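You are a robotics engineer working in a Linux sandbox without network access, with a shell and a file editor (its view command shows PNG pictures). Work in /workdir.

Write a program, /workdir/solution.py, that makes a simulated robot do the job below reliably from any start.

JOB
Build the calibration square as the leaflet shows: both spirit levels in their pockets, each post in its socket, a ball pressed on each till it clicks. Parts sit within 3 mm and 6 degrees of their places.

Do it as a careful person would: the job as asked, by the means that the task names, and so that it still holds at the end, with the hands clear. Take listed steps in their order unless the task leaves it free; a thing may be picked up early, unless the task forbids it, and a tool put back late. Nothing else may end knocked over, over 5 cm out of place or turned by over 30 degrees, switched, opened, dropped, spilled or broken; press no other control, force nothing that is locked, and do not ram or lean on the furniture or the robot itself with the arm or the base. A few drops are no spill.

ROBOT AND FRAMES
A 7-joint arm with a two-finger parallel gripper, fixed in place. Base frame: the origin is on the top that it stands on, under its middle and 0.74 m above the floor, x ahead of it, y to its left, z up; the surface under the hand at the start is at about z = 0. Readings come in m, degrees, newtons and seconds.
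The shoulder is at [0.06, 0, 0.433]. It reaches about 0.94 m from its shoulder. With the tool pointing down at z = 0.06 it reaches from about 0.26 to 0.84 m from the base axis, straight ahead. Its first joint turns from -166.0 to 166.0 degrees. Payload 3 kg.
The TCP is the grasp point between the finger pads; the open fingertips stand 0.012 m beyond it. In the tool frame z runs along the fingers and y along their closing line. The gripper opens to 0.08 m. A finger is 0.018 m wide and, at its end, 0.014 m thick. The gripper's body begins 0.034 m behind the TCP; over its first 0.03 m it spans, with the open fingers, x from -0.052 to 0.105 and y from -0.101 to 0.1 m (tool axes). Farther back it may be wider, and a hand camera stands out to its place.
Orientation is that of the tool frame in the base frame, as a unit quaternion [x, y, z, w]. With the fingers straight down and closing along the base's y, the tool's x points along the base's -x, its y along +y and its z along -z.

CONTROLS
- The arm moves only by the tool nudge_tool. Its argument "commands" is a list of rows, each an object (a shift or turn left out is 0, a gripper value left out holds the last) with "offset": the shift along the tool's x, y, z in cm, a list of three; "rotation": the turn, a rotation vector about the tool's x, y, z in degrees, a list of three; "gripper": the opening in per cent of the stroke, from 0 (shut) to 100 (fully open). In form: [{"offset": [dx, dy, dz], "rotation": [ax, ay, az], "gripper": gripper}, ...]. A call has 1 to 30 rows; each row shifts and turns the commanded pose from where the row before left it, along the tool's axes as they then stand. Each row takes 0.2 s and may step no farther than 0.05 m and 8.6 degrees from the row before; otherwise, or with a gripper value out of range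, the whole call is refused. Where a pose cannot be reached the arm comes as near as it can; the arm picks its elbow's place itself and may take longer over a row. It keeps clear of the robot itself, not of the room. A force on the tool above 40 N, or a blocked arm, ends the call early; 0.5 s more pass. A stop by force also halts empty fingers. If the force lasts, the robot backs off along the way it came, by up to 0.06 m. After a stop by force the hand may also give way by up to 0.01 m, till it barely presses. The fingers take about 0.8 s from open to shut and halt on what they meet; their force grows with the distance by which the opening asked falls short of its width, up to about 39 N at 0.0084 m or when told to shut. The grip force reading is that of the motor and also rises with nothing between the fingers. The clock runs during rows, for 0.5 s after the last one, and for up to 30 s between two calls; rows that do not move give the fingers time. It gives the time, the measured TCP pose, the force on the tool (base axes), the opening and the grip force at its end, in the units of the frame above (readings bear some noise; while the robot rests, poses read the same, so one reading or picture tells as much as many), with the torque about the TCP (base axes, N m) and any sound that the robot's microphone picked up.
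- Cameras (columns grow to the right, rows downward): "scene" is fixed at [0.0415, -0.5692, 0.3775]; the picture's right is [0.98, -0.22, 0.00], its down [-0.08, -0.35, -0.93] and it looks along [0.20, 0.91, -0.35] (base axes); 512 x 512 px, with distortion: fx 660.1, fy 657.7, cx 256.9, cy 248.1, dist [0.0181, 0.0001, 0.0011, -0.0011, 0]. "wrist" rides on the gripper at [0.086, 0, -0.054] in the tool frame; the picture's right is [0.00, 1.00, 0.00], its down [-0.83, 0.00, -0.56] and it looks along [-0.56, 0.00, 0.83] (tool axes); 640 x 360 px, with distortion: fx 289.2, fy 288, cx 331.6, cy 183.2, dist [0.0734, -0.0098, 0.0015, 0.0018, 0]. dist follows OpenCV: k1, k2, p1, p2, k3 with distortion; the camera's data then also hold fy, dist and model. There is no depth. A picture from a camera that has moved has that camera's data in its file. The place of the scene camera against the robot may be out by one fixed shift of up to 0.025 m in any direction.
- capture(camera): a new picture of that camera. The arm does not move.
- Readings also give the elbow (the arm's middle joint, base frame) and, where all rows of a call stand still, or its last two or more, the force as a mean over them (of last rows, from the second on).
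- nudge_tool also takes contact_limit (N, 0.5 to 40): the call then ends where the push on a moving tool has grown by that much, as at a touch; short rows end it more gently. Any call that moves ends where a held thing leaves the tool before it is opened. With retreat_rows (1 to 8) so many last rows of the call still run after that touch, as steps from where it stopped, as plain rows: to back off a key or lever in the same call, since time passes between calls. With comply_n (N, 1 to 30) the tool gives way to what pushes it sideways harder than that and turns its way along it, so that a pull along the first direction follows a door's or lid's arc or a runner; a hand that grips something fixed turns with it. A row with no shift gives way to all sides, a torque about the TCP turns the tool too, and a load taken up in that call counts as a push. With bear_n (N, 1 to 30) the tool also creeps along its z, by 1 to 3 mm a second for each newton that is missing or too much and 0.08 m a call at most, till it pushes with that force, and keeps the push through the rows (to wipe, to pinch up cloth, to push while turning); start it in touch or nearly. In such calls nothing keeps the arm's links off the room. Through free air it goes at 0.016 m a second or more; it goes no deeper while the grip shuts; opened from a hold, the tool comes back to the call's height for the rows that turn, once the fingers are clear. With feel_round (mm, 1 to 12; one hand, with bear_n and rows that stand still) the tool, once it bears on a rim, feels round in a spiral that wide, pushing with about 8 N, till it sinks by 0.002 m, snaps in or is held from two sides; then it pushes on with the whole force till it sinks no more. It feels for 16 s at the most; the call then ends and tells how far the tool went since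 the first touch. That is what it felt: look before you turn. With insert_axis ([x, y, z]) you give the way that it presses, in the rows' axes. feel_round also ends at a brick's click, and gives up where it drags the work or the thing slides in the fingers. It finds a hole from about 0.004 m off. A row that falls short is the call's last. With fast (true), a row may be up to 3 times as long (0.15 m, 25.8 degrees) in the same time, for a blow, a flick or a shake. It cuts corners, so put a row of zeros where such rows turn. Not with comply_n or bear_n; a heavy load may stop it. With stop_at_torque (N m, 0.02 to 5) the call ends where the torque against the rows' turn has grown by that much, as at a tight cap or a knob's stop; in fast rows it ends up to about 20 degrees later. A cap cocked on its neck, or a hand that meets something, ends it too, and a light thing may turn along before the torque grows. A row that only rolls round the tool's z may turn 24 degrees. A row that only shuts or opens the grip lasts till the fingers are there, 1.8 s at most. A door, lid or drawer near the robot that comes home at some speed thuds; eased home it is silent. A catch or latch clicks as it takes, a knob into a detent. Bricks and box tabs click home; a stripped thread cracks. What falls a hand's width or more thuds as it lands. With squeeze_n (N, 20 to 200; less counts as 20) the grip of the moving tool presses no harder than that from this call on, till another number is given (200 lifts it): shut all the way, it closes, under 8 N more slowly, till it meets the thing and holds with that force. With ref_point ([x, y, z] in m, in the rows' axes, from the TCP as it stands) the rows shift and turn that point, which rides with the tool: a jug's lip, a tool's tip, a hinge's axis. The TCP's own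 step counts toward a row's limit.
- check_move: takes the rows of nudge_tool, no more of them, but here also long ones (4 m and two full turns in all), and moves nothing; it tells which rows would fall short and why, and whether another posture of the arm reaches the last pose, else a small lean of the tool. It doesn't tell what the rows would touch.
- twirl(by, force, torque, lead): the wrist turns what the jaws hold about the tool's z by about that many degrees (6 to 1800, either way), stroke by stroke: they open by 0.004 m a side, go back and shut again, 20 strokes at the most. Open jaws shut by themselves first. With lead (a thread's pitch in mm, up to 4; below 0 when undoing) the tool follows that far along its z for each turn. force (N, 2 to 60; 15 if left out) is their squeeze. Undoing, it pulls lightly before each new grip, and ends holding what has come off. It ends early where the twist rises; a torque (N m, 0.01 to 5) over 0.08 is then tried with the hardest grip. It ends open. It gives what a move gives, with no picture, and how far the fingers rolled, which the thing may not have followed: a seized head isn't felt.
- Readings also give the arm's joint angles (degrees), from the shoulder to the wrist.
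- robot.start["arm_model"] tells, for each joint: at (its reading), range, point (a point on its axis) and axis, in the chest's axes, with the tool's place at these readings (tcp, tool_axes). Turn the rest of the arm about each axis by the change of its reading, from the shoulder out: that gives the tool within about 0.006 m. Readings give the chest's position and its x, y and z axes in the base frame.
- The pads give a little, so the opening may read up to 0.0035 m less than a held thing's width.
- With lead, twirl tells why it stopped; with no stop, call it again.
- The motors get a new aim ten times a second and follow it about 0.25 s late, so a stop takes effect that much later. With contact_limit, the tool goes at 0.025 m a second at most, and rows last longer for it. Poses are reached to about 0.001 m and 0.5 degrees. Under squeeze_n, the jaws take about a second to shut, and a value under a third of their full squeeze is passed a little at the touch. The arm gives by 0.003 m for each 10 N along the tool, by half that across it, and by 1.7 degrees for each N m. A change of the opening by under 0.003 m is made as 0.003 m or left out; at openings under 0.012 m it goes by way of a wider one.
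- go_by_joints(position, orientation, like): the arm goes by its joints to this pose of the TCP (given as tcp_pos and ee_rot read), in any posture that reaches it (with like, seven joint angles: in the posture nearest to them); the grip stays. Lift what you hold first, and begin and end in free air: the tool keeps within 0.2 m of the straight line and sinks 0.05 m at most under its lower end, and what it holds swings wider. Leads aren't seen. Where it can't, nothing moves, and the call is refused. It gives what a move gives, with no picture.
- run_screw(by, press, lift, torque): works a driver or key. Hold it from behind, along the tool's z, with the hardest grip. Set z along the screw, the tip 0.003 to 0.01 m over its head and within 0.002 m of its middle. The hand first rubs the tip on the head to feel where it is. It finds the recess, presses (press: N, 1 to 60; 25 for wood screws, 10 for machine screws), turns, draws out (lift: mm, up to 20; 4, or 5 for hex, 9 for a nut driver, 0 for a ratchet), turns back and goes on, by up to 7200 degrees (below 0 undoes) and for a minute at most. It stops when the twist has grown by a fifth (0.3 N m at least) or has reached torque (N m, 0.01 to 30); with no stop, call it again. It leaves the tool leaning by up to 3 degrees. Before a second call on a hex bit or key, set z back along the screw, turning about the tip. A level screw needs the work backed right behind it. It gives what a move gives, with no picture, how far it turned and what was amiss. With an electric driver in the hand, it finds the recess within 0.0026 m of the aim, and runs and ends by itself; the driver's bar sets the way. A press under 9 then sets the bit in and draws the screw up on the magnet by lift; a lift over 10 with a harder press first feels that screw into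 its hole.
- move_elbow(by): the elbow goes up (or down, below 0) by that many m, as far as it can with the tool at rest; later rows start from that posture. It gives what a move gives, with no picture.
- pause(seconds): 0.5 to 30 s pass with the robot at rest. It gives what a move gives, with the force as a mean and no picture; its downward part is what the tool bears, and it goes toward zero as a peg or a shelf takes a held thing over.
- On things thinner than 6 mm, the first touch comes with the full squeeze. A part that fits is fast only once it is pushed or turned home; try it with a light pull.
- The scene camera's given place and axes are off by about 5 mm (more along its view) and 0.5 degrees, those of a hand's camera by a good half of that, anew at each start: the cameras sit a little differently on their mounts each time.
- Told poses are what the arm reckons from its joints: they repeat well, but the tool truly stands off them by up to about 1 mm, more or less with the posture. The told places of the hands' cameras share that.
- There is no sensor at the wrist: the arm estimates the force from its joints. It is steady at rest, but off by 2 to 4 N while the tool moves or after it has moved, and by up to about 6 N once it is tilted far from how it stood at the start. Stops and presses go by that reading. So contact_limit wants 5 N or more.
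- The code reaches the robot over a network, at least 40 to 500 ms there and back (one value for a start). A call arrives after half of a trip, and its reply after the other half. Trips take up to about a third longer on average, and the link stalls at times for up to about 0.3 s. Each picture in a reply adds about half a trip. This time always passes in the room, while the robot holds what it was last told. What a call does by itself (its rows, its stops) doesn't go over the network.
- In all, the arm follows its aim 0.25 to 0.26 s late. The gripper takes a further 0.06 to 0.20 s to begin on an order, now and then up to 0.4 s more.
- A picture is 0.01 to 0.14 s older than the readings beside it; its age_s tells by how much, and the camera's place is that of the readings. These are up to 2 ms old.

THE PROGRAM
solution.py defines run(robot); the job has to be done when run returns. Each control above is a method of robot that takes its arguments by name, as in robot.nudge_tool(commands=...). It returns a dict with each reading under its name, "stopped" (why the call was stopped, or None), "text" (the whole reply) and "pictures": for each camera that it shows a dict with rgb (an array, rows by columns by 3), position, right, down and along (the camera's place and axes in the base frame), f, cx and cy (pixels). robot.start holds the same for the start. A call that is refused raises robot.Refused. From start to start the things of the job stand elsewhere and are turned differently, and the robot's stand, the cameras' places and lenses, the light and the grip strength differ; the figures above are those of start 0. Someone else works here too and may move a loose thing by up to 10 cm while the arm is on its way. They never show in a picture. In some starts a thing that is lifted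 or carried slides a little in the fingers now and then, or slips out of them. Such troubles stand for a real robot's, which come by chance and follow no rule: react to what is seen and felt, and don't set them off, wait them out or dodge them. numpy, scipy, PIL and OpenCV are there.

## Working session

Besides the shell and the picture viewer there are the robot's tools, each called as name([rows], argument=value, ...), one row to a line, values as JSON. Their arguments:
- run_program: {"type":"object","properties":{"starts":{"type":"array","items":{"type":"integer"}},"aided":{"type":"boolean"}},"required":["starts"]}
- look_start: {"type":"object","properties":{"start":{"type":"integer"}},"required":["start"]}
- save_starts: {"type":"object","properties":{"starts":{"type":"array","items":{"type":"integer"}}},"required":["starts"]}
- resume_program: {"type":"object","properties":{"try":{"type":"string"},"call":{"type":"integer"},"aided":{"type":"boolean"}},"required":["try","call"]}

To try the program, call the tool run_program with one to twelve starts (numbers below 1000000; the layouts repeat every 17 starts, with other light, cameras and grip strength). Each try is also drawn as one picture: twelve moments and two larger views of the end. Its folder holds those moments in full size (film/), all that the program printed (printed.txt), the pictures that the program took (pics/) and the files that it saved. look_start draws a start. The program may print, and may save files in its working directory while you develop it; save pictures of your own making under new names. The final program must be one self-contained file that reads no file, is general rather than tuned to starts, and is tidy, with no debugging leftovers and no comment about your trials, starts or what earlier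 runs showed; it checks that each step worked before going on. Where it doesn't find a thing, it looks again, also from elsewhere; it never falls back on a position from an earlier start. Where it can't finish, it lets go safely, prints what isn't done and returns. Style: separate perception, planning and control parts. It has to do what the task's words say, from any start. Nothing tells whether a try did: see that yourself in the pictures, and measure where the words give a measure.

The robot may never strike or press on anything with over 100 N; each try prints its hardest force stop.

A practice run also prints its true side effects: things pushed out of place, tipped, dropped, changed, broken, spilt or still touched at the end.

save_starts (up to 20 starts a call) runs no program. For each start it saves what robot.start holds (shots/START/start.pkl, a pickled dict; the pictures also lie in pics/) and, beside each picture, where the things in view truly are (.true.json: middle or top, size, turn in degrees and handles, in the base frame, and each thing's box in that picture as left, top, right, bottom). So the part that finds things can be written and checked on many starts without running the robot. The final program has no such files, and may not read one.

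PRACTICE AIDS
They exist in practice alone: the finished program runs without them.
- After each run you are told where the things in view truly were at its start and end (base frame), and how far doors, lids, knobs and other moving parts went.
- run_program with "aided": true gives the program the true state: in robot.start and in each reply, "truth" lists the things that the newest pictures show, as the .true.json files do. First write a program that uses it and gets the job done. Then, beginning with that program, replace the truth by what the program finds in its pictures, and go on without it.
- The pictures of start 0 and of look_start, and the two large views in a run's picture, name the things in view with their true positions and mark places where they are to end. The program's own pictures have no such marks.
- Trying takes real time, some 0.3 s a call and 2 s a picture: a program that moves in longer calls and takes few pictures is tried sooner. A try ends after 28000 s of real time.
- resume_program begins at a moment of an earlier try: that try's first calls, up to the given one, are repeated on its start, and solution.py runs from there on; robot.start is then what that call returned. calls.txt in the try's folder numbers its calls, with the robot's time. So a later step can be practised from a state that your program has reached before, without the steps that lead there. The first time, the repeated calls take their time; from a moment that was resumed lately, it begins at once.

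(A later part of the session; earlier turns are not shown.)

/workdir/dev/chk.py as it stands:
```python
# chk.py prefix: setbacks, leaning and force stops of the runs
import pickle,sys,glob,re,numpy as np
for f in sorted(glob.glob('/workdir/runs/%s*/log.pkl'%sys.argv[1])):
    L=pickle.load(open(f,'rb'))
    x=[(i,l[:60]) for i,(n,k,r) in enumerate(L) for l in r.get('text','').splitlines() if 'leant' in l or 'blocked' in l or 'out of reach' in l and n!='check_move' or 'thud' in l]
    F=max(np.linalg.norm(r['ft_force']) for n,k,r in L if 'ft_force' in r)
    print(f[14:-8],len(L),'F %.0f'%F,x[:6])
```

```bash
cd /workdir/dev; cat src/44_grasping.py
```

```text
# ----- How to take a part and put it down -----

TILTS = np.radians([0, 8, -8, 15, -15, 20, -20, 25, -25, 30, -30, 36, 42, 47])
STEEPEST_PUT = np.radians(68)
MISFITS = {"level": [(skew, 0) for skew in np.radians([0, -14, 14, -26, 26])],
           "post": [(skew, 0) for skew in np.radians([0, -15, 15, -30, 30, -45, 45, -61, 61])],
           "ball": [(0, aside) for aside in (0, -0.012, 0.012, -0.024, 0.024)]}
TIP_ROOMS = {"level": (0.002, 0.0052, 0.0085), "post": (0.002,), "ball": (0.002,)}
JAW_ROOM, TIGHT_JAW_ROOM = 0.004, 0.002
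ENTRY_ROOM = 0.008
HOVER = 0.11
LEVEL_DROP, HIGHEST_DROP = 0.0025, 0.012
BATCHES = (0, 0.5, 1.2, 2.5, 4, 99)
AWKWARD = 7.5

# A tool pose at which the fingers shut on a part or let it go, the part's pose between them, and how far they open.
Grasp = namedtuple("Grasp", "tool seat opening doubt")


@dataclass
class Approach:
    """The tool's way to a grasp: from its hover, down along `rise`, and last straight down by `lift`."""
    cost: float
    tool: np.ndarray
    opening: float
    hold: Hold
    lift: float
    rise: np.ndarray
    joints: np.ndarray
    place: Place = None

    def stop(self, share):
        """The tool's pose on that way: 0 is just clear of the grasp, 1 is the hover."""
        return shifted(self.tool, self.lift * UP + share * self.rise)


def fingertip_depth(tilt):
    """How far the fingers reach below the TCP."""
    return FINGERTIP * np.cos(tilt) + 0.009 * abs(np.sin(tilt))


def grip_lines(part):
    """Where a part can be gripped: a point, the heading of the closing line, and how much less sure that is than the best."""
    T, all_round = part.pose, np.radians(np.arange(0, 180, 15))
    headings = np.arctan2(T[1, :3], T[0, :3])

    def sidelong(point, heading, doubt):
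        return [(point + aside * flat_pose(0, 0, 0, heading)[:3, 1], heading, doubt + 2.5 * bool(aside)) for aside in (0, -0.0045, 0.0045)]

    if part.kind == "ball":
        return sum((sidelong(T[:3, 3], headings[2] + turn, 2 * abs(np.cos(turn) * np.sin(lean_of(T)))) for turn in all_round), [])
    if part.kind == "level":
        lines = [(apply(T, x * EX), headings[k], (x / 0.013) ** 2) for k in (1, 2) if abs(T[2, k]) < 0.45 for x in (0, -0.007, 0.007, -0.013, 0.013)]
        return lines + (sidelong(T[:3, 3], headings[0], 1.0) if abs(T[2, 0]) < 0.45 else [])
    length = POST_LENGTH[part.colour]
    near_top = [(length - 0.014, 0.0), (length - 0.006, 0.3), (length, 1.0)]
    if abs(T[2, 2]) > 0.99:
        return [(apply(T, z * UP), heading, doubt) for heading in all_round for z, doubt in near_top]
    lines = [(apply(T, z * UP), headings[2] + np.pi / 2, doubt) for z, doubt in near_top + [(z, 1.0) for z in np.arange(0, length - 0.02, 0.012)]]
    return lines + (sidelong(apply(T, (length + PIN - SPIGOT) / 2 * UP), headings[2], 3.0) if abs(T[2, 2]) < 0.1 else [])


def grasps(part):
    """The ways to grip a part with the fingertips just off what it lies on. A part on the table may be gripped askew or off centre; it slides into line."""
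    floor = part.bottom_at(part.pose)
    lying = floor < BALL_BOARD_TOP / 2 and (part.kind == "ball" or abs(part.pose[2, 0 if part.kind == "level" else 2]) < 0.1)
    options = product(grip_lines(part), (-1, 1), TILTS, MISFITS[part.kind] if lying else [(0, 0)], TIP_ROOMS[part.kind])
    for (point, heading, doubt), side, tilt, (skew, aside), keep in options:
        tool = tool_pose(point, heading + skew + side * np.pi / 2, tilt) @ pose(aside * EY)
        above = max(0.0, floor + keep + fingertip_depth(tilt) - point[2])
        tool = shifted(tool, above * UP - min(above, 0.006) * tool[:3, 2] * (1, 1, 0))
        seat = pose(point + aside * tool[:3, 1], skew * UP) @ shifted(part.pose, -point)
        width = Hold(part, inverse(tool) @ seat).width / np.cos(skew) + 0.022 * abs(np.tan(skew)) + 2 * abs(aside)
        if width + 2 * JAW_ROOM < STROKE:
            yield Grasp(tool, seat, width + 2 * JAW_ROOM, doubt + 6 * abs(skew) + 3 * (keep > 0.006) + 5 * bool(aside))
            if not skew:
                yield Grasp(tool, seat, width + 2 * TIGHT_JAW_ROOM, doubt + 1.5 + 3 * (keep > 0.006) + 5 * bool(aside))


def slant_cost(tools):
    """Grows as the fingers leave the vertical, the more so with the camera low or with one finger low."""
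    ahead, aside = np.arcsin(np.clip(tools[..., 2, 0], -1, 1)), np.arcsin(np.clip(tools[..., 2, 1], -1, 1))
    return (ahead / np.radians(np.where(ahead > 0, 34, 25))) ** 2 + (aside / np.radians(15)) ** 2


def crowding(boxes, paths, solids, least, enough):
    """A cost for each path of poses that grows as the boxes on it near a solid; without end under `least`."""
    moving = boxes.at(paths.reshape(-1, 4, 4))
    gaps = np.array([lowest(moving) * enough / 0.002] + [clearance(moving, solid) for solid in solids])
    gaps = gaps.reshape(len(gaps), *paths.shape[:2]).min(2)
    too_near = (gaps < least).any(0) | (lowest(moving).reshape(paths.shape[:2]).min(1) < least)
    return np.where(too_near, np.inf, (np.maximum(0, 1 - gaps / enough) ** 2).sum(0))


def postures_along(paths):
    """The joints at some poses of each path, as the arm takes them on its way back from the last; and whether it reaches them all."""
    postures, reached = [], True
    for mark in np.unique([0, paths.shape[1] * 2 // 3, paths.shape[1] - 1])[::-1]:
        joints, there = solve_joints(paths[:, mark], postures[-1] if postures else None)
        reached = reached & there & (np.abs(joints - (postures or [joints])[-1]).max(1) < 0.7)
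        postures.append(joints)
    return np.stack(postures, axis=1), reached


def rate_paths(world, part, tools, seats, shifts, opening):
    """The cost of carrying each tool pose, and the part at its seat there, through its shifts; and the joints at the last."""
    solids = [STAND, world.wall] + [thing.body.at(thing.pose) for thing in world.things if thing.pose is not None and thing is not part]
    paths, carried = (shifted(np.repeat(poses[:, None], shifts.shape[1], 1), shifts) for poses in (tools, seats))
    joints, reached = postures_along(paths)
    costs = np.where(reached, posture_cost(joints).max(1), np.inf)

    def arm_crowding(k):
        gaps = arm_clearance(joints[k].reshape(-1, 7), world.solids(part)).reshape(k.sum(), -1).min(1)
        return np.where(gaps < 0.012, np.inf, 5 * (1 - gaps / ROOMY) ** 2)

    checks = [lambda k: 2.0 * crowding(PALM, paths[k], solids, 0.003, 0.025),
              lambda k: 1.5 * crowding(finger_boxes(opening), paths[k], solids, 0.0005, 0.008), arm_crowding]
    if shifts.shape[1] > 3:
        checks.append(lambda k: crowding(part.body, carried[k, 3:], solids, 0.0, 0.008))
    for check in checks:
        free = np.isfinite(costs)
        if free.any():
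            costs[free] += check(free)
    return costs, joints[:, 0]


def approaches(world, part, options, lift, avoided):
    """The free ways to these grasps, the cheapest first: back along the fingers, straight up, or up toward mid reach."""
    tools, seats, openings, doubts = map(np.array, zip(*options))
    costs = doubts + slant_cost(tools)
    costs += occluders(world, part).hide(apply(seats[0], part.body.poses[0, :3, 3]), (tools @ CAMERA_IN_TOOL)[:, :3, 3] + 0.03 * UP)
    for failed, blame in avoided:
        unlike = np.linalg.norm((tools - failed)[:, :3] * (1, 1, 1, 12), axis=(1, 2))
        costs += np.where(unlike < 0.2, blame, min(blame, 2.0) * (unlike < 0.5))
    chances = 0 if part.kind == "ball" and lean_of(seats[0]) > np.radians(45) else Hold.chances
    out = (tools[:, :3, 3] - SHOULDER) * (1, 1, 0)
    rises = (-tools[:, :3, 2], np.tile(UP, (len(tools), 1)), unit(UP + 0.6 * unit(0.5 * unit(out) - out)))
    shares, ways = np.array([0, 0, 0, 0.15, 0.3, 0.5, 0.75, 1])[:, None], []
    for opening in np.unique(openings.round(3)):
        k = np.flatnonzero(openings.round(3) == opening)
        k = k[np.isfinite(rate_paths(world, part, tools[k], seats[k], np.zeros((len(k), 1, 3)), opening)[0])]
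        for extra, rise in zip((0.0, 0.2, 0.4), rises) if len(k) else ():
            shifts = np.array([0, 0.5, 1, 1, 1, 1, 1, 1])[:, None] * lift * UP + shares * HOVER * rise[k, None]
            path_costs, joints = rate_paths(world, part, tools[k], seats[k], shifts, opening)
            ways += [Approach(costs[i] + cost + extra, tools[i], opening, Hold(part, inverse(tools[i]) @ seats[i], chances), lift, HOVER * rise[i], posture)
                     for i, cost, posture in zip(k, path_costs, joints) if np.isfinite(costs[i] + cost)]
    return sorted(ways, key=lambda way: way.cost)


def lowered(world, way, hand):
    """The way with its hover no higher than the hand needs to get free, so that a part that slips does not fall far."""
    shares = np.array([0.35, 0.55, 0.75])
    hovers = np.array([way.stop(share) for share in shares])
    joints, reached = solve_joints(hovers, way.joints)
    gaps = np.min([clearance(hand.at(shifted(hovers, rise * UP)), obstacles(world) + STAND) for rise in (0, 0.04, 0.08)], axis=0)
    roomy = np.flatnonzero(reached & (gaps > 0.012))
    return replace(way, rise=shares[roomy[0]] * way.rise, joints=joints[roomy[0]]) if len(roomy) else way


def ways_to_take(world, part, avoided):
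    """Yields ever less likely ways to take a part, in batches, each with the least that the batch can cost."""
    options = list(grasps(part))
    if options:
        tools, seats, _, doubts = map(np.array, zip(*options))
        least, gaps = doubts + slant_cost(tools), clearance(part.body.at(np.array([part.pose, *seats])), STAND + world.solids(part))
        least[(clearance(PALM.at(tools), part.body.at(part.pose)) < 0.004) | (gaps[1:] < min(gaps[0], 0.002) - 0.0005)] = np.inf
        in_hole = part.kind == "post" and lean_of(part.pose) < np.radians(20)
        lift = ENTRY_ROOM + (SPIGOT if in_hole else PIN if part.pose[2, 3] > BAR_TOP + 0.006 else 0)
        for low, high in zip(BATCHES, BATCHES[1:]):
            batch = [grasp for grasp, cost in zip(options, least) if low <= cost < high]
            yield approaches(world, part, batch, lift, avoided) if batch else []


def righting_costs(world, part, seats):
    """For each pose of a toppled part, how hard it is to grip it at the slants from which it can be set upright."""
    costs, shifts = [], np.tile(np.outer((0, HOVER / 2, HOVER), UP), (len(seats), 1, 1))
    tops = [apply(seat, POST_LENGTH.get(part.colour, 0) * UP) * (1, 1, 0) + 1.5 * FINGERTIP * UP for seat in seats]
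    for turn, tilt in ((np.pi, TILTS.max()), (0, TILTS.min())):
        tools = np.array([tool_pose(top, np.arctan2(seat[1, 2], seat[0, 2]) + turn, tilt) for top, seat in zip(tops, seats)])
        costs.append(np.minimum(rate_paths(world, part, tools, np.array(seats), shifts, STROKE / 2)[0], 6.0))
    return np.mean(costs, axis=0)


def way_to_put(world, hold, place, avoided, limit=np.inf):
    """The cheapest way to bring a held part into a place, if there is one that costs less than `limit`."""
    pocket = hold.part.kind == "level" and place.holder is not None
    seat = shifted(place.pose, pocket * LEVEL_DROP * UP)
    seats = [displaced(seat, np.append(np.zeros(3), yaw * UP)) for yaw in np.radians(np.arange(0, 360, 180 if pocket else 15))]
    tool = seat @ inverse(hold.offset)
    if (place.parts and hold.chances <= 0) or -tool[2, 2] < np.cos(STEEPEST_PUT) or slant_cost(tool) >= limit:
        return None
    doubts = righting_costs(world, hold.part, seats) if lean_of(seat) > np.radians(45) else np.zeros(len(seats))
    options = [Grasp(seat @ inverse(hold.offset), seat, hold.width + 2 * TIGHT_JAW_ROOM + 0.003, doubt) for seat, doubt in zip(seats, doubts)]
    ways = approaches(world, hold.part, options, ENTRY_ROOM + place.depth, avoided)
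    return replace(ways[0], place=place) if ways and ways[0].cost < limit else None


def free_spots(world, count=3):
    """Roomy places among the things on the table, at a good reach."""
    known = np.array([thing.middle[:2] for thing in world.things if thing.pose is not None] + [(0, 0)], np.float32)
    points = ground_grid(world.frame.pose[:3, 3], 0.5, 0.02, 0.0).reshape(-1, 3)
    points = points[[cv2.pointPolygonTest(cv2.convexHull(known), tuple(point[:2]), False) > 0 for point in points]]
    merit = (np.minimum(world.solids().distance(points), 0.09) + 0.5 * np.minimum(world.tall_solids().distance(points + 0.1 * UP), 0.2)
             - 0.2 * np.abs(np.linalg.norm((points - SHOULDER)[:, :2], axis=1) - 0.55))
    spots = []
    while len(points) and len(spots) < count:
        spots.append(points[merit.argmax()])
        apart = np.linalg.norm(points - spots[-1], axis=1) > 0.08
        points, merit = points[apart], merit[apart]
    return spots


def settling(part, T):
    """The lean at which a part comes to rest when it is let go on the table in the pose T, and how far it turns on the way."""
    lean = lean_of(T)
    if part.kind == "level":
        return np.round(lean / (np.pi / 2)) * np.pi / 2, np.arccos(min(1.0, np.abs(T[2, 1:3]).max()))
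    rest = np.pi / 2 if part.kind == "post" else 0.0 if lean < np.radians(20) else max(lean, np.radians(80))
    return rest, abs(rest - lean)


def stopovers(world, hold, spots):
    """Places where a held part can be set down to be gripped anew, each with the cost of what is then left to do."""
    part, options = hold.part, []
    if part.kind == "post" and world.post_board.pose is not None:
        holes = [Place("a hole of the board", [], world.post_board, pose((x, 0, POST_BOARD_TOP)), SPIGOT) for x in BOARD_STATIONS]
        options += [(0.0, hole) for hole in holes if world.solids(world.post_board, part).distance(hole.pose[None, :3, 3])[0] > 0.01]
    for tilt in TILTS:
        T = tool_pose((0, 0, 0), 0, tilt) @ hold.offset
        drop = max(0.0, fingertip_depth(tilt) + part.bottom_at(T) + 0.001)
        T = shifted(T, (0.001 + drop - part.bottom_at(T)) * UP - T[:3, 3] * (1, 1, 0))
        rest, topple = settling(part, T)
        if drop < HIGHEST_DROP and (part.kind == "ball" or topple < np.radians(25)):
            left_to_do = 20 * rest + 10 * topple + (drop / 0.004) ** 2
            options += [(left_to_do, Place("a free spot on the table", [], None, shifted(T, spot), 0.0)) for spot in spots]
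    return sorted(options, key=lambda option: option[0])


def way_to_stopover(world, hold, spots, avoided, limit=np.inf):
    """The cheapest way to set a held part down, if there is one that costs less than `limit`."""
    best = None
    for left_to_do, place in stopovers(world, hold, spots):
        way = way_to_put(world, hold, place, avoided, limit - left_to_do)
        if way is not None:
            best = replace(way, cost=way.cost + left_to_do)
            limit = best.cost
    return best


def plan_pick(world, place, avoided):
    """The way to take a part that brings it to the place at the least cost; to a stopover if none leads there with ease."""
    loose = [part for part in place.parts if part.pose is not None and part.place is None]
    best, least, distinct = None, np.inf, {}

    def weigh(ways, onward):
        nonlocal best, least
        for way in ways:
            put = onward(way.hold, least - way.cost) if way.cost < least else None
            if put is not None:
                best, least = way, way.cost + put.cost

    for bound, batches in zip(BATCHES[1:], zip_longest(*(ways_to_take(world, part, avoided) for part in loose), fillvalue=[])):
        fresh = {}
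        for way in sorted(sum(batches, []), key=lambda way: way.cost):
            key = tuple(np.round(np.append(way.hold.offset[:3, 3] / 0.001, way.hold.offset[:3, 2] / 0.04)))
            if key not in distinct or way.cost < distinct[key].cost:
                distinct[key] = fresh[key] = way
        weigh(fresh.values(), lambda hold, limit: way_to_put(world, hold, place, avoided, limit))
        if least < bound + 1:
            break
    if best is None or best.cost > AWKWARD:
        spots, least = free_spots(world), np.inf
        easier = [way for way in distinct.values() if best is None or way.cost < best.cost - AWKWARD / 1.5]
        hopeful = sorted(easier, key=lambda way: way.cost + min((left for left, _ in stopovers(world, way.hold, spots)), default=np.inf))
        weigh(hopeful, lambda hold, limit: way_to_stopover(world, hold, spots, avoided, limit - 1))
    return best
```

```bash
cd /workdir/dev; cat src/50_control.py src/52_hand.py
```

```text
# =============================================================================================
# Control
# =============================================================================================

class Setback(Exception):
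    """A step did not work out; the job looks at how things stand and tries again. `blame` adds to the cost of the way taken."""
    blame = 3.0


class Mismatch(Setback):
    """Things have been seen to lie otherwise than planned; the job only has to plan anew."""
    blame = 0.0


class Unreachable(Mismatch):
    """The arm cannot go the way that was planned."""
    blame = np.inf


class Arm:
    """The robot's controls in terms of tool poses in the base frame."""

    MAX_ROWS = 30

    def __init__(self, robot):
        self.robot = robot
        self.reply = robot.start
        self.aim = self.tool
        self.camera = Camera()
        self.clicks = 0

    @property
    def tool(self):
        return pose(self.reply["tcp_pos"], Rotation.from_quat(self.reply["ee_rot"]).as_rotvec())

    @property
    def joints(self):
        return np.radians(self.reply["joint angles"])

    @property
    def opening(self):
        return self.reply["grip_width"]

    @property
    def force(self):
        return np.array(self.reply.get("mean force", self.reply["ft_force"]))

    @property
    def hampered(self):
        """Whether the last move ended early because of the arm itself, not of a touch of the hand."""
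        return "out of reach" in self.reply["text"] or "arm was blocked" in self.reply["text"]

    def _send(self, control, **arguments):
        """Makes one call; tells whether it ran to its end."""
        try:
            self.reply = getattr(self.robot, control)(**arguments)
        except self.robot.Refused as refusal:
            raise Unreachable(f"the robot refused: {refusal}") from None
        self.clicks += sum(line.startswith("heard") and ("snap" in line or "click" in line) for line in self.reply["text"].splitlines())
        return not self.reply["stopped"] and not self.hampered

    def look(self):
        """A new view. It also tells where the tool is, more finely than the readings; later moves count from there."""
        view = self.camera.view(self.robot.capture(camera="wrist")["pictures"]["wrist"], self.opening)
        self.aim = view.tool
        return view

    def follow(self, route, goal):
        """Goes by the joints through the postures of a route, in short legs, and ends at the pose `goal`."""
        stops = [self.joints]
        for posture in route:
            legs = int(np.ceil(np.max(np.abs(posture - stops[-1]) / np.radians([45, 35, 60, 45, 90, 60, 200]))))
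            if np.abs(posture - stops[-1]).max() > np.radians(1):
                stops += list(np.linspace(stops[-1], posture, legs + 1)[1:])
        tools = [link_frames(posture)[-1] for posture in stops[1:-1]] + [goal]
        for posture, tool in zip(stops[1:] or stops, tools):
            arrived = self._send("go_by_joints", position=tool[:3, 3].tolist(), like=np.degrees(posture).tolist(),
                                 orientation=Rotation.from_matrix(tool[:3, :3]).as_quat().tolist())
            self.aim = tool if arrived else self.tool
            if not arrived:
                raise Setback(f"the arm stopped on its way: {self.reply['stopped']}")

    def _rows(self, goals, step):
        rows = []
        for start, goal in zip([self.aim, *goals], goals):
            turn, shift = turn_between(start, goal), goal[:3, 3] - start[:3, 3]
            count = int(max(1, np.ceil(np.linalg.norm(shift) / step), np.ceil(np.linalg.norm(turn) / np.radians(5))))
            rows += [{"offset": (100 * shift / count @ (start @ pose(turn=turn * k / count))[:3, :3]).tolist(),
                      "rotation": np.degrees(turn / count).tolist()} for k in range(count)]
        return rows

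    def can_slide(self, *goals):
        return "would fall short: row" not in self.robot.check_move(commands=self._rows(goals, 0.015)[:self.MAX_ROWS])["text"]

    def slide(self, *goals, step=0.015, touch=None):
        """Moves the tool along straight lines, `step` per row; tells whether it got through untouched."""
        rows, limit = self._rows(goals, step), {} if touch is None else {"contact_limit": touch}
        for first in range(0, len(rows), self.MAX_ROWS):
            if not self._send("nudge_tool", commands=rows[first:first + self.MAX_ROWS], **limit):
                self.aim = self.tool
                return False
        self.aim = goals[-1]
        return True

    def feel_round(self):
        """Bears down lightly and feels round in a spiral till the held part sinks into its hole."""
        self.slide(shifted(self.aim, -0.001 * UP))
        self._send("nudge_tool", commands=[{}] * 5, bear_n=4, feel_round=4, insert_axis=(-UP @ self.aim[:3, :3]).tolist())
        self.aim = self.tool

    def grip(self, opening):
        self._send("nudge_tool", commands=[{"gripper": 100 * min(opening / STROKE, 1)}])


class Hand:
    """Takes parts and puts them in, steering by the wrist camera. Each step raises a Setback if it did not work."""

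    TOUCH, BUMP, HARDEST_PRESS = 6.0, 10.0, 34.0
    HOPS = 0.0015 * np.array([(1, 0), (-1, 0), (0, 1), (0, -1), (1, 1), (1, -1), (-1, 1), (-1, -1), (2, 0), (-2, 0)])
    OVERREACH = {"level": 0.0, "post": 0.006, "ball": 0.002}
    ROUTE_MARGINS = (0.024, 0.015, 0.008)
    SAFE_HEIGHT = 0.2

    def __init__(self, arm, world):
        self.arm, self.world = arm, world
        self.way = None

    @property
    def boxes(self):
        return hand_boxes(self.world, self.arm.opening)

    def travel(self, joints, tool, low=False):
        for margin in self.ROUTE_MARGINS:
            route = plan_route(self.arm.joints, joints, self.boxes, obstacles(self.world), margin, low)
            if route is not None:
                return self.arm.follow(route, tool)
        raise Unreachable("there is no free route")

    def rise(self):
        """Goes up to where the hand is over all parts, wherever they may be."""
        if self.arm.tool[2, 3] < self.SAFE_HEIGHT - 0.01:
            joints = raised_posture(self.arm.joints, self.SAFE_HEIGHT)
            self.travel(joints, link_frames(joints)[-1])

    def look(self):
        """A view past the held part, whose seat in the fingers is measured anew."""
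        self.check_hold()
        view, hold = self.arm.look(), self.world.hold
        if hold is not None:
            fit = fit_hold(view, hold)
            hold.offset = fit.pose if fit.support > 0.3 else hold.offset
        return view.past(hold)

    def check_hold(self):
        hold = self.world.hold
        if hold is not None and self.arm.opening < hold.width / 2:
            hold.part.last_seen, self.world.hold = self.arm.tool[:3, 3], None
            raise Setback(f"the {hold.part.name} slipped out of the fingers")

    def _expect(self, things, view):
        """Sees that these things are still where they were."""
        gone = [thing for thing in things if is_gone(self.world, thing, view)]
        for thing in gone:
            if thing.place is None:
                thing.forget()
        if gone:
            raise Setback(f"the {gone[0].name} is no longer where it was")

    def _arrive(self, way):
        """Goes to the hover of a way, and sees there that the loose things round it have not been moved."""
        self.travel(way.joints, way.stop(1), low=self.world.hold is not None)
        self.way, view = way, self.look()
        loose = [thing for thing in self.world.things if thing.pose is not None and thing.place is None and thing is not self.world.leaflet]
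        self._expect([thing for thing in loose if np.linalg.norm(thing.middle - way.tool[:3, 3]) < 0.2], view)
        if not self.arm.can_slide(way.stop(0), way.tool):
            raise Unreachable("the arm cannot go down here")
        return view

    def _lower(self, *goals):
        if not self.arm.slide(*goals, touch=self.BUMP):
            self.check_hold()
            raise Unreachable("the arm cannot go down here") if self.arm.hampered else Setback("the hand met something on its way down")

    def _follow(self, thing, views):
        """Tracks a thing; gives the motion that carries its old pose into the new one."""
        before, fit = thing.pose, track(self.world, thing, views)
        if fit.support < 0.25:
            if thing.place is None:
                thing.forget()
            raise Setback(f"the {thing.name} is not where it seemed to be")
        thing.pose = fit.pose
        if thing is self.world.frame:
            self.world.settle()
        return fit.pose @ inverse(before)

    def _steer(self, tool):
        """Moves the end of the present way, as long as its plan still holds."""
        if gap_between(tool, self.way.tool) > 0.007 or np.linalg.norm(turn_between(tool, self.way.tool)) > np.radians(8):
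            raise Mismatch("things lie otherwise than planned")
        self.way = replace(self.way, tool=tool)

    def take(self, way):
        arm, part = self.arm, way.hold.part
        arm.grip(way.opening)
        views = [self._arrive(way)]
        self._steer(self._follow(part, views) @ self.way.tool)
        self._lower(self.way.stop(0.25))
        views.append(self.look())
        self._expect([part], views[-1])
        self._steer(self._follow(part, views) @ self.way.tool)
        if not lies_as_thought(self.world, part, views):
            raise Mismatch(f"the {part.name} is turned otherwise than it seemed")
        self._lower(self.way.stop(0), self.way.tool)
        views.append(self.look())
        self._steer(self._follow(part, views) @ self.way.tool)
        miss = (inverse(arm.aim) @ self.way.tool)[:3, 3]
        if abs(miss[1]) > 0.0006:
            self._lower(arm.aim @ pose(miss[1] * EY))
        offset = inverse(arm.aim) @ self.way.tool @ way.hold.offset
        arm.grip(0)
        if not -0.004 < arm.opening - way.hold.width < 0.003:
            part.forget()
            raise Setback(f"the fingers did not shut on the {part.name}")
        part.pose, self.world.hold = None, replace(way.hold, offset=offset)
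        self.way = lowered(self.world, self.way, self.boxes)
        self.back_off()
        self.look()

    def put(self, way):
        place, hold, part = way.place, self.world.hold, way.hold.part
        seat = inverse(place.pose) @ way.tool @ way.hold.offset
        views = [self._arrive(lowered(self.world, way, self.boxes))]
        for share in (0.45, 0, None):
            if place.holder is not None:
                self._expect([place.holder], views[-1])
                self._follow(place.holder, views)
            self._steer(place.pose @ seat @ inverse(hold.offset))
            if share is not None:
                self._lower(self.way.stop(share))
                views.append(self.look())
        hold.chances -= 1
        self._insert(part, place)
        self.arm.grip(way.opening)
        part.pose, self.world.hold = place.pose @ seat, None
        if part in place.parts:
            part.place = place
            self.world.settle()
        self.way = replace(self.way, rise=way.rise, joints=way.joints)
        self.back_off()
        if part.place is place and sits_at(self.world, part, place, self.look()) is False:
            raise Setback(f"the {part.name} does not seem to sit right")

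    def _insert(self, part, place):
        """Lowers the held part till it stands, feeling for the hole if it stands too high; a ball is then pressed onto its pin."""
        arm, seat, clicks = self.arm, self.way.tool, self.arm.clicks
        bottom = shifted(seat, -self.OVERREACH[part.kind] * UP if place.depth else 0)

        def sunk():
            self.check_hold()
            return arm.tool[2, 3] - seat[2, 3] < (min(0.8 * place.depth, 0.006) if place.depth else 0.008)

        arm.slide(bottom, step=0.0015, touch=self.TOUCH)
        if part.kind == "ball" and place.depth:
            first_touch, ahead = arm.aim, flat_pose(0, 0, 0, yaw_of(seat))[:3, :2]
            for hop in self.HOPS:
                if sunk():
                    break
                over = shifted(first_touch, ahead @ hop + 0.003 * UP)
                arm.slide(shifted(arm.aim, 0.003 * UP), over, step=0.002)
                arm.slide(shifted(over, (bottom - over)[2, 3] * UP), step=0.002, touch=self.TOUCH)
        elif place.depth and not sunk():
            arm.feel_round()
        if not sunk():
            raise Setback(f"the {part.name} did not go in")
        if part.kind == "ball" and place.depth:
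            self._press(clicks)

    def _press(self, clicks_before):
        """Presses straight down, a little harder each time, till it clicks. The arm gives twice as much along the tool as across."""
        arm = self.arm
        axes = arm.aim[:3, :3]
        push = -0.002 * axes @ ((0.5, 0.5, 1) * (UP @ axes))
        for _ in range(10):
            if arm.clicks > clicks_before or arm.force[2] > self.HARDEST_PRESS or not arm.slide(shifted(arm.aim, push)):
                break
        if arm.clicks == clicks_before:
            raise Setback("the ball did not click")

    def back_off(self):
        """Goes back along the present way to its hover, with the fingers open unless they hold a part."""
        way, self.way, arm = self.way, None, self.arm
        if way is not None:
            if self.world.hold is None and arm.opening < way.opening - 0.003:
                arm.grip(way.opening)
            clear = shifted(arm.aim, max(0.0, way.stop(0)[2, 3] - arm.aim[2, 3]) * UP)
            elbow_has_room = arm_clearance(solve_joints(way.stop(1)[None], arm.joints)[0], self.world.solids())[0] > 0.004
            arm.slide(clear, way.stop(1) if elbow_has_room else clear, step=0.008)
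            if not elbow_has_room:
                self.travel(way.joints, way.stop(1))
        self.check_hold()
```

```bash
cd /workdir/dev; cat src/34_tracking.py; OMP_NUM_THREADS=1 python chk.py 026 | tail -30
```

```text
# ----- Keeping the world up to date -----

def refit(world, thing, views, guess):
    """A thing's fit to the views near the pose `guess`, or None if they show too little of that place."""
    blockers, middle = occluders(world, thing), apply(guess, thing.body.poses[0, :3, 3])
    showing = views if thing is world.frame else best_views(views, middle, blockers, 4 if thing in world.parts else 12)
    if sum(sharpness(view.eye, middle) for view in showing) < 0.5:
        return None
    if thing in world.parts:
        fit = fit_part(world, thing, showing, guess)
    else:
        fit = fit_outlines(showing, thing.outlines, flat_pose(*guess[:2, 3], 0, yaw_of(guess)), [0.004, 0.004, 0.0003, 0, 0, 0.03], blockers, (5, 3, 2))
    return fit if fit.seen * len(showing) > 0.35 else None


def check_thing(world, thing, views):
    """Refines a thing's pose from the views that show it; forgets the pose if they show that it is not there."""
    fit = refit(world, thing, views, thing.pose)
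    if fit is None:
        return
    if fit.support < {"ball": BALL_LIKE, "level": 0.6, "post": 0.5}.get(thing.kind, 0.4):
        thing.forget()
    elif thing in world.parts:
        thing.pose = turned_as_seen(world, thing, best_views(views, thing.middle, occluders(world, thing), 4), fit.pose)
    else:
        thing.pose = fit.pose


def is_in(part, T, place):
    """Whether a part in the pose T is in this place. A post can stand that near only in its socket."""
    seat = place.pose
    askew = max(lean_of(T), np.arcsin(abs(T[:3, 0] @ seat[:3, 1])) if part.kind == "level" else 0)
    return gap_between(T, seat) < {"level": 0.003, "post": 0.006, "ball": 0.006}[part.kind] and askew < np.radians(6)


def sits_at(world, part, place, view):
    """Whether one view shows the part in the place; None if it cannot tell."""
    fit = refit(world, part, [view], place.holder.pose @ place.offset)
    least_support = 0.85 if part.kind == "level" else 0.35
    if fit is None or (part.kind == "post" and 0 < fit.support < least_support):
        return None
    return bool(fit.support > least_support and is_in(part, fit.pose, place))


def check_place(world, place, views):
    """Frees a place that the views show without its part, and notes a missing part that they show in it."""
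    part = place.occupant or next((part for part in place.parts if part in world.missing and part.last_seen is not None), None)
    if part is None or not place.ready or any(other.pose is not None and other is not part and gap_between(other.pose, place.pose) < 0.01 for other in place.parts):
        return
    showing = best_views(views, place.pose[:3, 3], occluders(world, part), 4)
    verdicts = [sits_at(world, part, place, view) for view in showing]
    if part.place is place and verdicts.count(False) >= 2 and verdicts.count(True) <= (part.kind == "level"):
        part.forget()
    elif part.place is None and part.kind != "post" and verdicts.count(True) > max(1, verdicts.count(False)):
        part.pose = turned_as_seen(world, part, showing, place.pose)
        part.place = place if part.kind != "ball" and lean_of(part.pose) < 0.1 else None


def update_world(world, views, calibrate=False):
    """Checks the known things against fresh views and looks in them for the others."""
    if world.frame.pose is not None and not calibrate:
        check_thing(world, world.frame, views)
    if world.frame.pose is None or calibrate:
        find_frame(world, views, calibrate)
    if world.frame.pose is None:
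        return
    if world.leaflet.pose is None:
        find_leaflet(world, views)
    world.settle()
    for thing in [world.post_board, world.ball_board] + world.parts:
        if thing.pose is not None and thing.place is None:
            check_thing(world, thing, views)
    for place in world.places:
        check_place(world, place, views)
    if world.post_board.pose is None or world.ball_board.pose is None:
        find_boards(world, views)
    for part in sorted(world.levels + list(world.posts.values()), key=lambda part: -POST_LENGTH.get(part.colour, 0)):
        if part in world.missing:
            find_coloured(world, part, views)
        if part.pose is not None and part.place is None:
            part.place = next((place for place in world.places if part in place.parts and not place.occupant and is_in(part, part.pose, place)), None)
    world.settle()
    lost_balls = [ball for ball in world.balls if ball in world.missing]
    if lost_balls:
        find_balls(world, lost_balls, views)


def is_gone(world, thing, view):
    """Whether this view plainly does not show a thing where it was."""
    fit = refit(world, thing, [view], thing.pose)
    return fit is not None and fit.support < (0.35 if thing.kind == "ball" else 0.25)


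def in_any_shade(outlines):
    """These outlines, to be fitted to edges of any kind: less choosy, but true where a part's flank mirrors the room."""
    return [outline._replace(shade="any") for outline in outlines]


def track(world, thing, views):
    """A finer fit of the thing that the hand is nearing, to the views from its way. It keeps its spin about its own axis."""
    start, blockers = thing.pose, occluders(world, thing)
    if thing.kind == "ball":
        rough = fit_part(world, thing, views[:2], start)
        fine = fit_outlines(views[1:], thing.outlines[:1], rough.pose, [0.001] * 3 + [0] * 3, blockers, (4, 2.5, 2)) if views[1:] else rough
        return rough._replace(pose=fine.pose)
    flat = thing not in world.parts or (thing.kind == "level" and np.abs(start[2, 1:3]).max() > 0.999)
    turns = [0, 0, 0.05] if flat else [0.015, 0.015, 0] if lean_of(start) < np.radians(8) else [0.03, 0.03, 0.05]
    return fit_outlines(views, thing.outlines[:1] if thing in world.parts else thing.outlines, start,
                        [0.003, 0.003, 0.001] + turns, blockers, (7, 4, 2.5, 2))


def lies_as_thought(world, part, views):
    """Whether these near views agree on which side a part turns up. If not, the part's pose is put right."""
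    seen = turned_as_seen(world, part, views, part.pose)
    agree = seen[:3, 2] @ part.pose[:3, 2] > np.cos(np.radians(25))
    part.pose = part.pose if agree else seen
    return agree


def colour_cover(view, part, poses):
    """For each pose, how many pixels of the part's colour its outline covers, less a share of all that it covers."""
    mask, covers = view.mask(part.colour), []
    for T in poses:
        ring = cv2.convexHull(view.project(apply(T, part.outlines[0].points)).astype(np.float32))
        shape = cv2.fillConvexPoly(np.zeros(mask.shape, np.uint8), np.round(8 * ring).astype(np.int32), 1, shift=3)
        covers.append((cv2.mean(mask, shape)[0] - 0.15) * cv2.countNonZero(shape))
    return np.array(covers)


def slipped_poses(view, hold, down):
    """The likeliest poses that a held part may have come to: slid, swung down round the grip, or shifted along its length."""
    part, start, grip, closing = hold.part, view.tool @ hold.offset, view.tool[:3, 3], view.tool[:3, 1]
    if part.kind == "ball":
        return [shifted(start, drop * down) for drop in np.arange(-0.006, 0.007, 0.003)]
    poses, swings, length = [], [start], start[:3, 0 if part.kind == "level" else 2]
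    if abs(length @ down) < 0.9 and abs(length @ closing) < 0.5:
        middle = apply(start, part.body.poses[0, :3, 3])
        pivot = middle + (grip - middle) @ length * length
        axis = np.copysign(1, np.cross(middle - pivot, down) @ closing) * closing
        swings = [pose(pivot, angle * axis) @ shifted(start, -pivot) for angle in np.radians(np.arange(0, 49, 3))]
        poses = [shifted(start, shift * length) for shift in np.arange(-0.012, 0.013, 0.002)]
    poses += [shifted(T, drop * down) for T in swings for drop in np.arange(0, 0.022, 0.002)]
    poses = [T for T in poses if part.body.at(T).distance(grip[None])[0] < FINGERTIP]
    return [poses[k] for k in np.argsort(-colour_cover(view, part, poses))[:6]]


def fit_hold(view, hold):
    """How a part now sits between the fingers, and the support for that. It is taken to have stayed put unless it plainly has not."""
    part, start, closing = hold.part, view.tool @ hold.offset, view.tool[:3, 1]
    outlines = part.outlines if part.kind == "ball" else in_any_shade(part.outlines)
    down = unit((UP @ closing) * closing - UP)
    axes = np.column_stack([np.cross(closing, down), closing, down])

    def fit_from(T, slide, swing):
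        return fit_outlines([view], outlines, T, [0.0004, 0.001, slide, 0.02, swing, 0.02], reaches=(5, 3, 2), axes=axes)

    stayed, moved = fit_from(start, 0.0004, 0.015), [fit_from(T, 0.002, 0.03) for T in slipped_poses(view, hold, down)]
    fits = [stayed] + [fit for fit in moved if fit.support > WELL_SEEN]
    strain = [6 * gap_between(start, fit.pose) + 0.2 * np.linalg.norm(turn_between(start, fit.pose)) for fit in fits]
    merit = np.array([fit.support + 0.07 * (fit is stayed) for fit in fits]) - strain
    if part.kind != "ball":
        cover = colour_cover(view, part, [fit.pose for fit in fits])
        merit += cover / max(cover.max(), 200)
    fit = fits[merit.argmax()]
    return fit._replace(pose=inverse(view.tool) @ fit.pose)


026_start64 411 F 18 []
026_start65 426 F 20 []
026_start66 364 F 23 []
026_start67 463 F 22 []
026_start68 383 F 23 []
026_start69 407 F 17 []
026_start70 354 F 15 []
026_start71 371 F 22 []
026_start72 434 F 17 []
026_start73 447 F 24 []
026_start74 474 F 22 []
026_start75 387 F 20 []
```

```bash
cd /workdir/dev; cat tr.sh ws.py truthlog.py calls.py chk.py pics.py; cat ../runs/026_start64/printed.txt | head -30; ls ../runs/026_start64
```

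```text
#!/bin/bash
# tr.sh run from to
awk -v a=$2 -v b=$3 '$1>=a && $1<=b' ../runs/$1/trace.txt | grep -v "sits_at.*None" | cut -c1-${4:-140}
# ws.py run call -> /tmp/w_RUN_CALL.pkl ; world(run,call) loads it
from lib import *
def world(run,call):
    f=f'/tmp/w_{run}_{call}.pkl'
    if not os.path.exists(f):
        import replay as R_
        G,J,V,L=R_.replay(run,call,keep=False); w=J.world
        pickle.dump(([t.pose for t in w.things],[None if t.place is None else w.places.index(t.place) for t in w.things],w.wall.poses,w.wall.halves),open(f,'wb'))
    P,pl,a,b=pickle.load(open(f,'rb')); w=World(); w.wall=Boxes(a,b)
    for t,p,k in zip(w.things,P,pl): t.pose=p; t.place=None if k is None else w.places[k]
    return w
dg=lambda v:np.round(np.degrees(v),1)
def dway(w): return 'None' if w is None else '%s c%.1f at %s yaw %d tilt %d open %d rise %d q %s -> %s'%(w.hold.part.name,w.cost,w.tool[:3,3].round(3),dg(yaw_of(w.tool)),dg(np.arcsin(w.tool[2,0])),w.opening*1e3,dg(np.arccos(min(1,w.rise[2]/HOVER))),dg(w.joints).round(),w.place and w.place.name)
# truthlog run [from to]: prints every change of the true state along a run
import pickle,sys,numpy as np
run=sys.argv[1]; a,b=(int(sys.argv[2]),int(sys.argv[3])) if len(sys.argv)>2 else (0,9999)
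L=pickle.load(open(f'/workdir/runs/{run}/log.pkl','rb')); known=[]
for i,(n,k,r) in enumerate(L):
    if 'tcp_pos' in r: tcp=np.array(r['tcp_pos'])
    for t in r.get('truth') or []:
        c=np.array(t['centre'])
        if np.linalg.norm(c-tcp)<.06 and c[2]>.02 and 'frame' not in t['name'] and 'board' not in t['name']: continue
        if not any(o['name']==t['name'] and np.linalg.norm(c-o['centre'])<.0016 and abs(o['tilt']-t['tilt'])<2 and ('frame' not in t['name'] or o['yaw']==t['yaw']) for o in known):
            known.append(t)
            if a<=i<=b and i>10: print(i,t['name'],t['centre'],'yaw',t['yaw'],'tilt',t['tilt'])
# calls run a b: prints calls with readings
import pickle,sys,numpy as np
np.set_printoptions(precision=2,suppress=True,linewidth=170)
from scipy.spatial.transform import Rotation as R
run=sys.argv[1]; L=pickle.load(open(f'/workdir/runs/{run}/log.pkl','rb'))
for a,b in zip(sys.argv[2::2],sys.argv[3::2]):
  for i in range(int(a),int(b)+1):
    n,k,r=L[i]
    if 'refused' in r: print(i,n,'REFUSED',r['refused']); continue
    if n=='capture':
        p=r['pictures']['wrist']; Rc=np.c_[p['right'],p['down'],p['along']]
        Rt=Rc@(R.from_rotvec([0,np.radians(-34.2),0])*R.from_rotvec([0,0,np.pi/2])).as_matrix().T
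        print(i,'capture tool',(np.array(p['position'])-Rt@[.086,0,-.054])*1e3); continue
    if 'tcp_pos' not in r: print(i,n,r['text'][:100]); continue
    s=''
    if n=='nudge_tool':
        Rt=R.from_quat(r['ee_rot']).as_matrix(); c=k['commands']
        s='%d rows sum %s lim %s grip %s'%(len(c),Rt@np.sum([x.get('offset',[0,0,0]) for x in c],0)*10,k.get('contact_limit'),c[-1].get('gripper'))
    print(i,n,s,'tcp',np.array(r['tcp_pos'])*1e3,'F',r['ft_force'],'w',r['grip_width'],'t',r['clock'],r['stopped'] or '',[l for l in r['text'].splitlines() if l.startswith('heard')] or '')
  print()
# chk.py prefix: setbacks, leaning and force stops of the runs
import pickle,sys,glob,re,numpy as np
for f in sorted(glob.glob('/workdir/runs/%s*/log.pkl'%sys.argv[1])):
    L=pickle.load(open(f,'rb'))
    x=[(i,l[:60]) for i,(n,k,r) in enumerate(L) for l in r.get('text','').splitlines() if 'leant' in l or 'blocked' in l or 'out of reach' in l and n!='check_move' or 'thud' in l]
    F=max(np.linalg.norm(r['ft_force']) for n,k,r in L if 'ft_force' in r)
    print(f[14:-8],len(L),'F %.0f'%F,x[:6])
# pics.py run:call ... -> a.png
import pickle,sys,cv2,numpy as np
ims=[];C={}
for a in sys.argv[1:]:
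    run,c=a.split(':'); c=int(c)
    L=C.get(run) or C.setdefault(run,pickle.load(open(f'/workdir/runs/{run}/log.pkl','rb')))
    while 'wrist' not in L[c][2].get('pictures',{}): c-=1
    im=cv2.imdecode(L[c][2]['pictures']['wrist']['rgb'],1)[...,::-1].copy()
    cv2.putText(im,f'{run[4:]}:{c}',(5,15),0,.5,(0,0,255),1); ims.append(im)
while len(ims)%2: ims.append(ims[0]*0)
cv2.imwrite('a.png',np.vstack([np.hstack(ims[i:i+2]) for i in range(0,len(ims),2)]))
At the red post: the red post slipped out of the fingers.
At the red post: no part for it is in reach.
At the red post: no part for it is in reach.
At the red post: no part for it is in reach.
At the red post: no part for it is in reach.
At the red post: no part for it is in reach.
At the red post: no part for it is in reach.
At the red post: no part for it is in reach.
At the ball on the yellow post: the ball is turned otherwise than it seemed.
At the red post: no part for it is in reach.
At the red post: no part for it is in reach.
Not done: the red post.
Not done: the ball on the red post.
real 740 s cpu 89 s calls 411
calls.txt
film
film.png
log.pkl
pics
printed.txt
solution.py
trace.txt
```

```bash
cd /workdir/dev; grep -n "slipped\|red post" ../runs/026_start64/trace.txt | head -20 | cut -c1-170; python truthlog.py 026_start64 0 200 | head -30; head -c 1500 ../runs/026_start64/trace.txt
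```

```text
44: 120 plan_pick red post c2.0 at [0.223 0.74  0.045] yaw -90 tilt -8 open 20 rise 8 -> None 
45: 125 track red post n1 sup 0.93 seen 1.00 d [ 0.  -0.4 -0.2] turn [ 0.1  0.1 -0. ] 
46: 127 track red post n2 sup 0.98 seen 1.00 d [-0.1  0.2 -0.6] turn [-0.2  0.  -0. ] 
47: 129 track red post n3 sup 0.90 seen 1.00 d [ 0.1 -0.3  0.2] turn [-0.5 -0.2 -0. ] 
48: 131 take SETBACK the red post slipped out of the fingers
48 spirit level [0.193, 0.586, 0.015] yaw 75.0 tilt 1
50 spirit level [0.193, 0.586, 0.008] yaw 75.0 tilt 1
71 spirit level [0.195, 0.587, 0.008] yaw 77.0 tilt 0
88 spirit level [0.176, 0.474, 0.026] yaw -155.0 tilt 0
119 spirit level [0.004, 0.467, 0.026] yaw 116.0 tilt 0
131 red post [0.272, 0.764, 0.006] yaw 14.0 tilt 91
132 red post [0.42, 0.799, 0.006] yaw 13.0 tilt 90
133 red post [0.486, 0.814, 0.006] yaw -167.0 tilt 90
185 yellow post [0.119, 0.447, 0.064] yaw 124.0 tilt 0
  10 update_world 5 views missing ['ball'] (12s)
  17 update_world 8 views missing [] (10s)
  28 update_world 11 views missing [] (6s)
  28 plan_pick spirit level c0.1 at [0.375 0.502 0.018] yaw -52 tilt 8 open 23 rise 8 -> None 
  33 track spirit level n1 sup 1.00 seen 1.00 d [-1.3  0.1  0.1] turn [ 0.   0.  -0.4] 
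  35 track spirit level n2 sup 1.00 seen 1.00 d [ 0.1 -0.1  0.3] turn [ 0.   0.  -0.1] 
  37 track spirit level n3 sup 0.98 seen 1.00 d [ 0.2 -0.2  0.6] turn [0.  0.  0.3] 
  40 fit_hold sup 0.98 seen 0.57 d [-0.1  0.5 -0.3] turn [-0.2 -0.8  0.4] 
  40 take done width 14.0 
  44 fit_hold sup 1.00 seen 0.57 d [ 0. -0. -0.] turn [ 0.1 -0.2  0. ] 
  47 fit_hold sup 1.00 seen 0.57 d [ 0.  -0.1  0. ] turn [ 0.2 -0.1  0.2] 
  49 fit_hold sup 1.00 seen 0.57 d [-0.  0.  0.] turn [-0.1 -0.2  0. ] 
  50 _insert off [-0.1 -0.5  0.6] F [-1.3 -0.8 -1.3] 
  52 put done spirit level c0.2 at [0.193 0.587 0.019] yaw -105 tilt 8 open 22 rise 8 -> a free spot on the table 
  61 update_world 4 views missing [] 
  61 plan_pick spirit level c0.1 at [0.193 0.586 0.019] yaw 75 tilt 8 open 23 rise 8 -> None 
  66 track spirit level n1 sup 1.00 seen 1.00 d [0.4 0.3 0. ] turn [0.  0.  0.4] 
  68 track spirit level n2 sup 1.00 seen 1.00 d [-0.2  0.  -0. ] turn [ 0.   0.  -0.1] 
  70 track spirit level n3 sup 0.99 seen 1.00 d [-0.   0.1  0.2] turn [0. 0. 0.] 
  73 fit_hold sup 0.95 seen 0.57 d [ 0.1  0.4 -0.1] turn [ 0.2 -0.7 -0.4] 
  73 take done width 14.0 
  80 fit_hold sup 1.00 seen 0.57 
```

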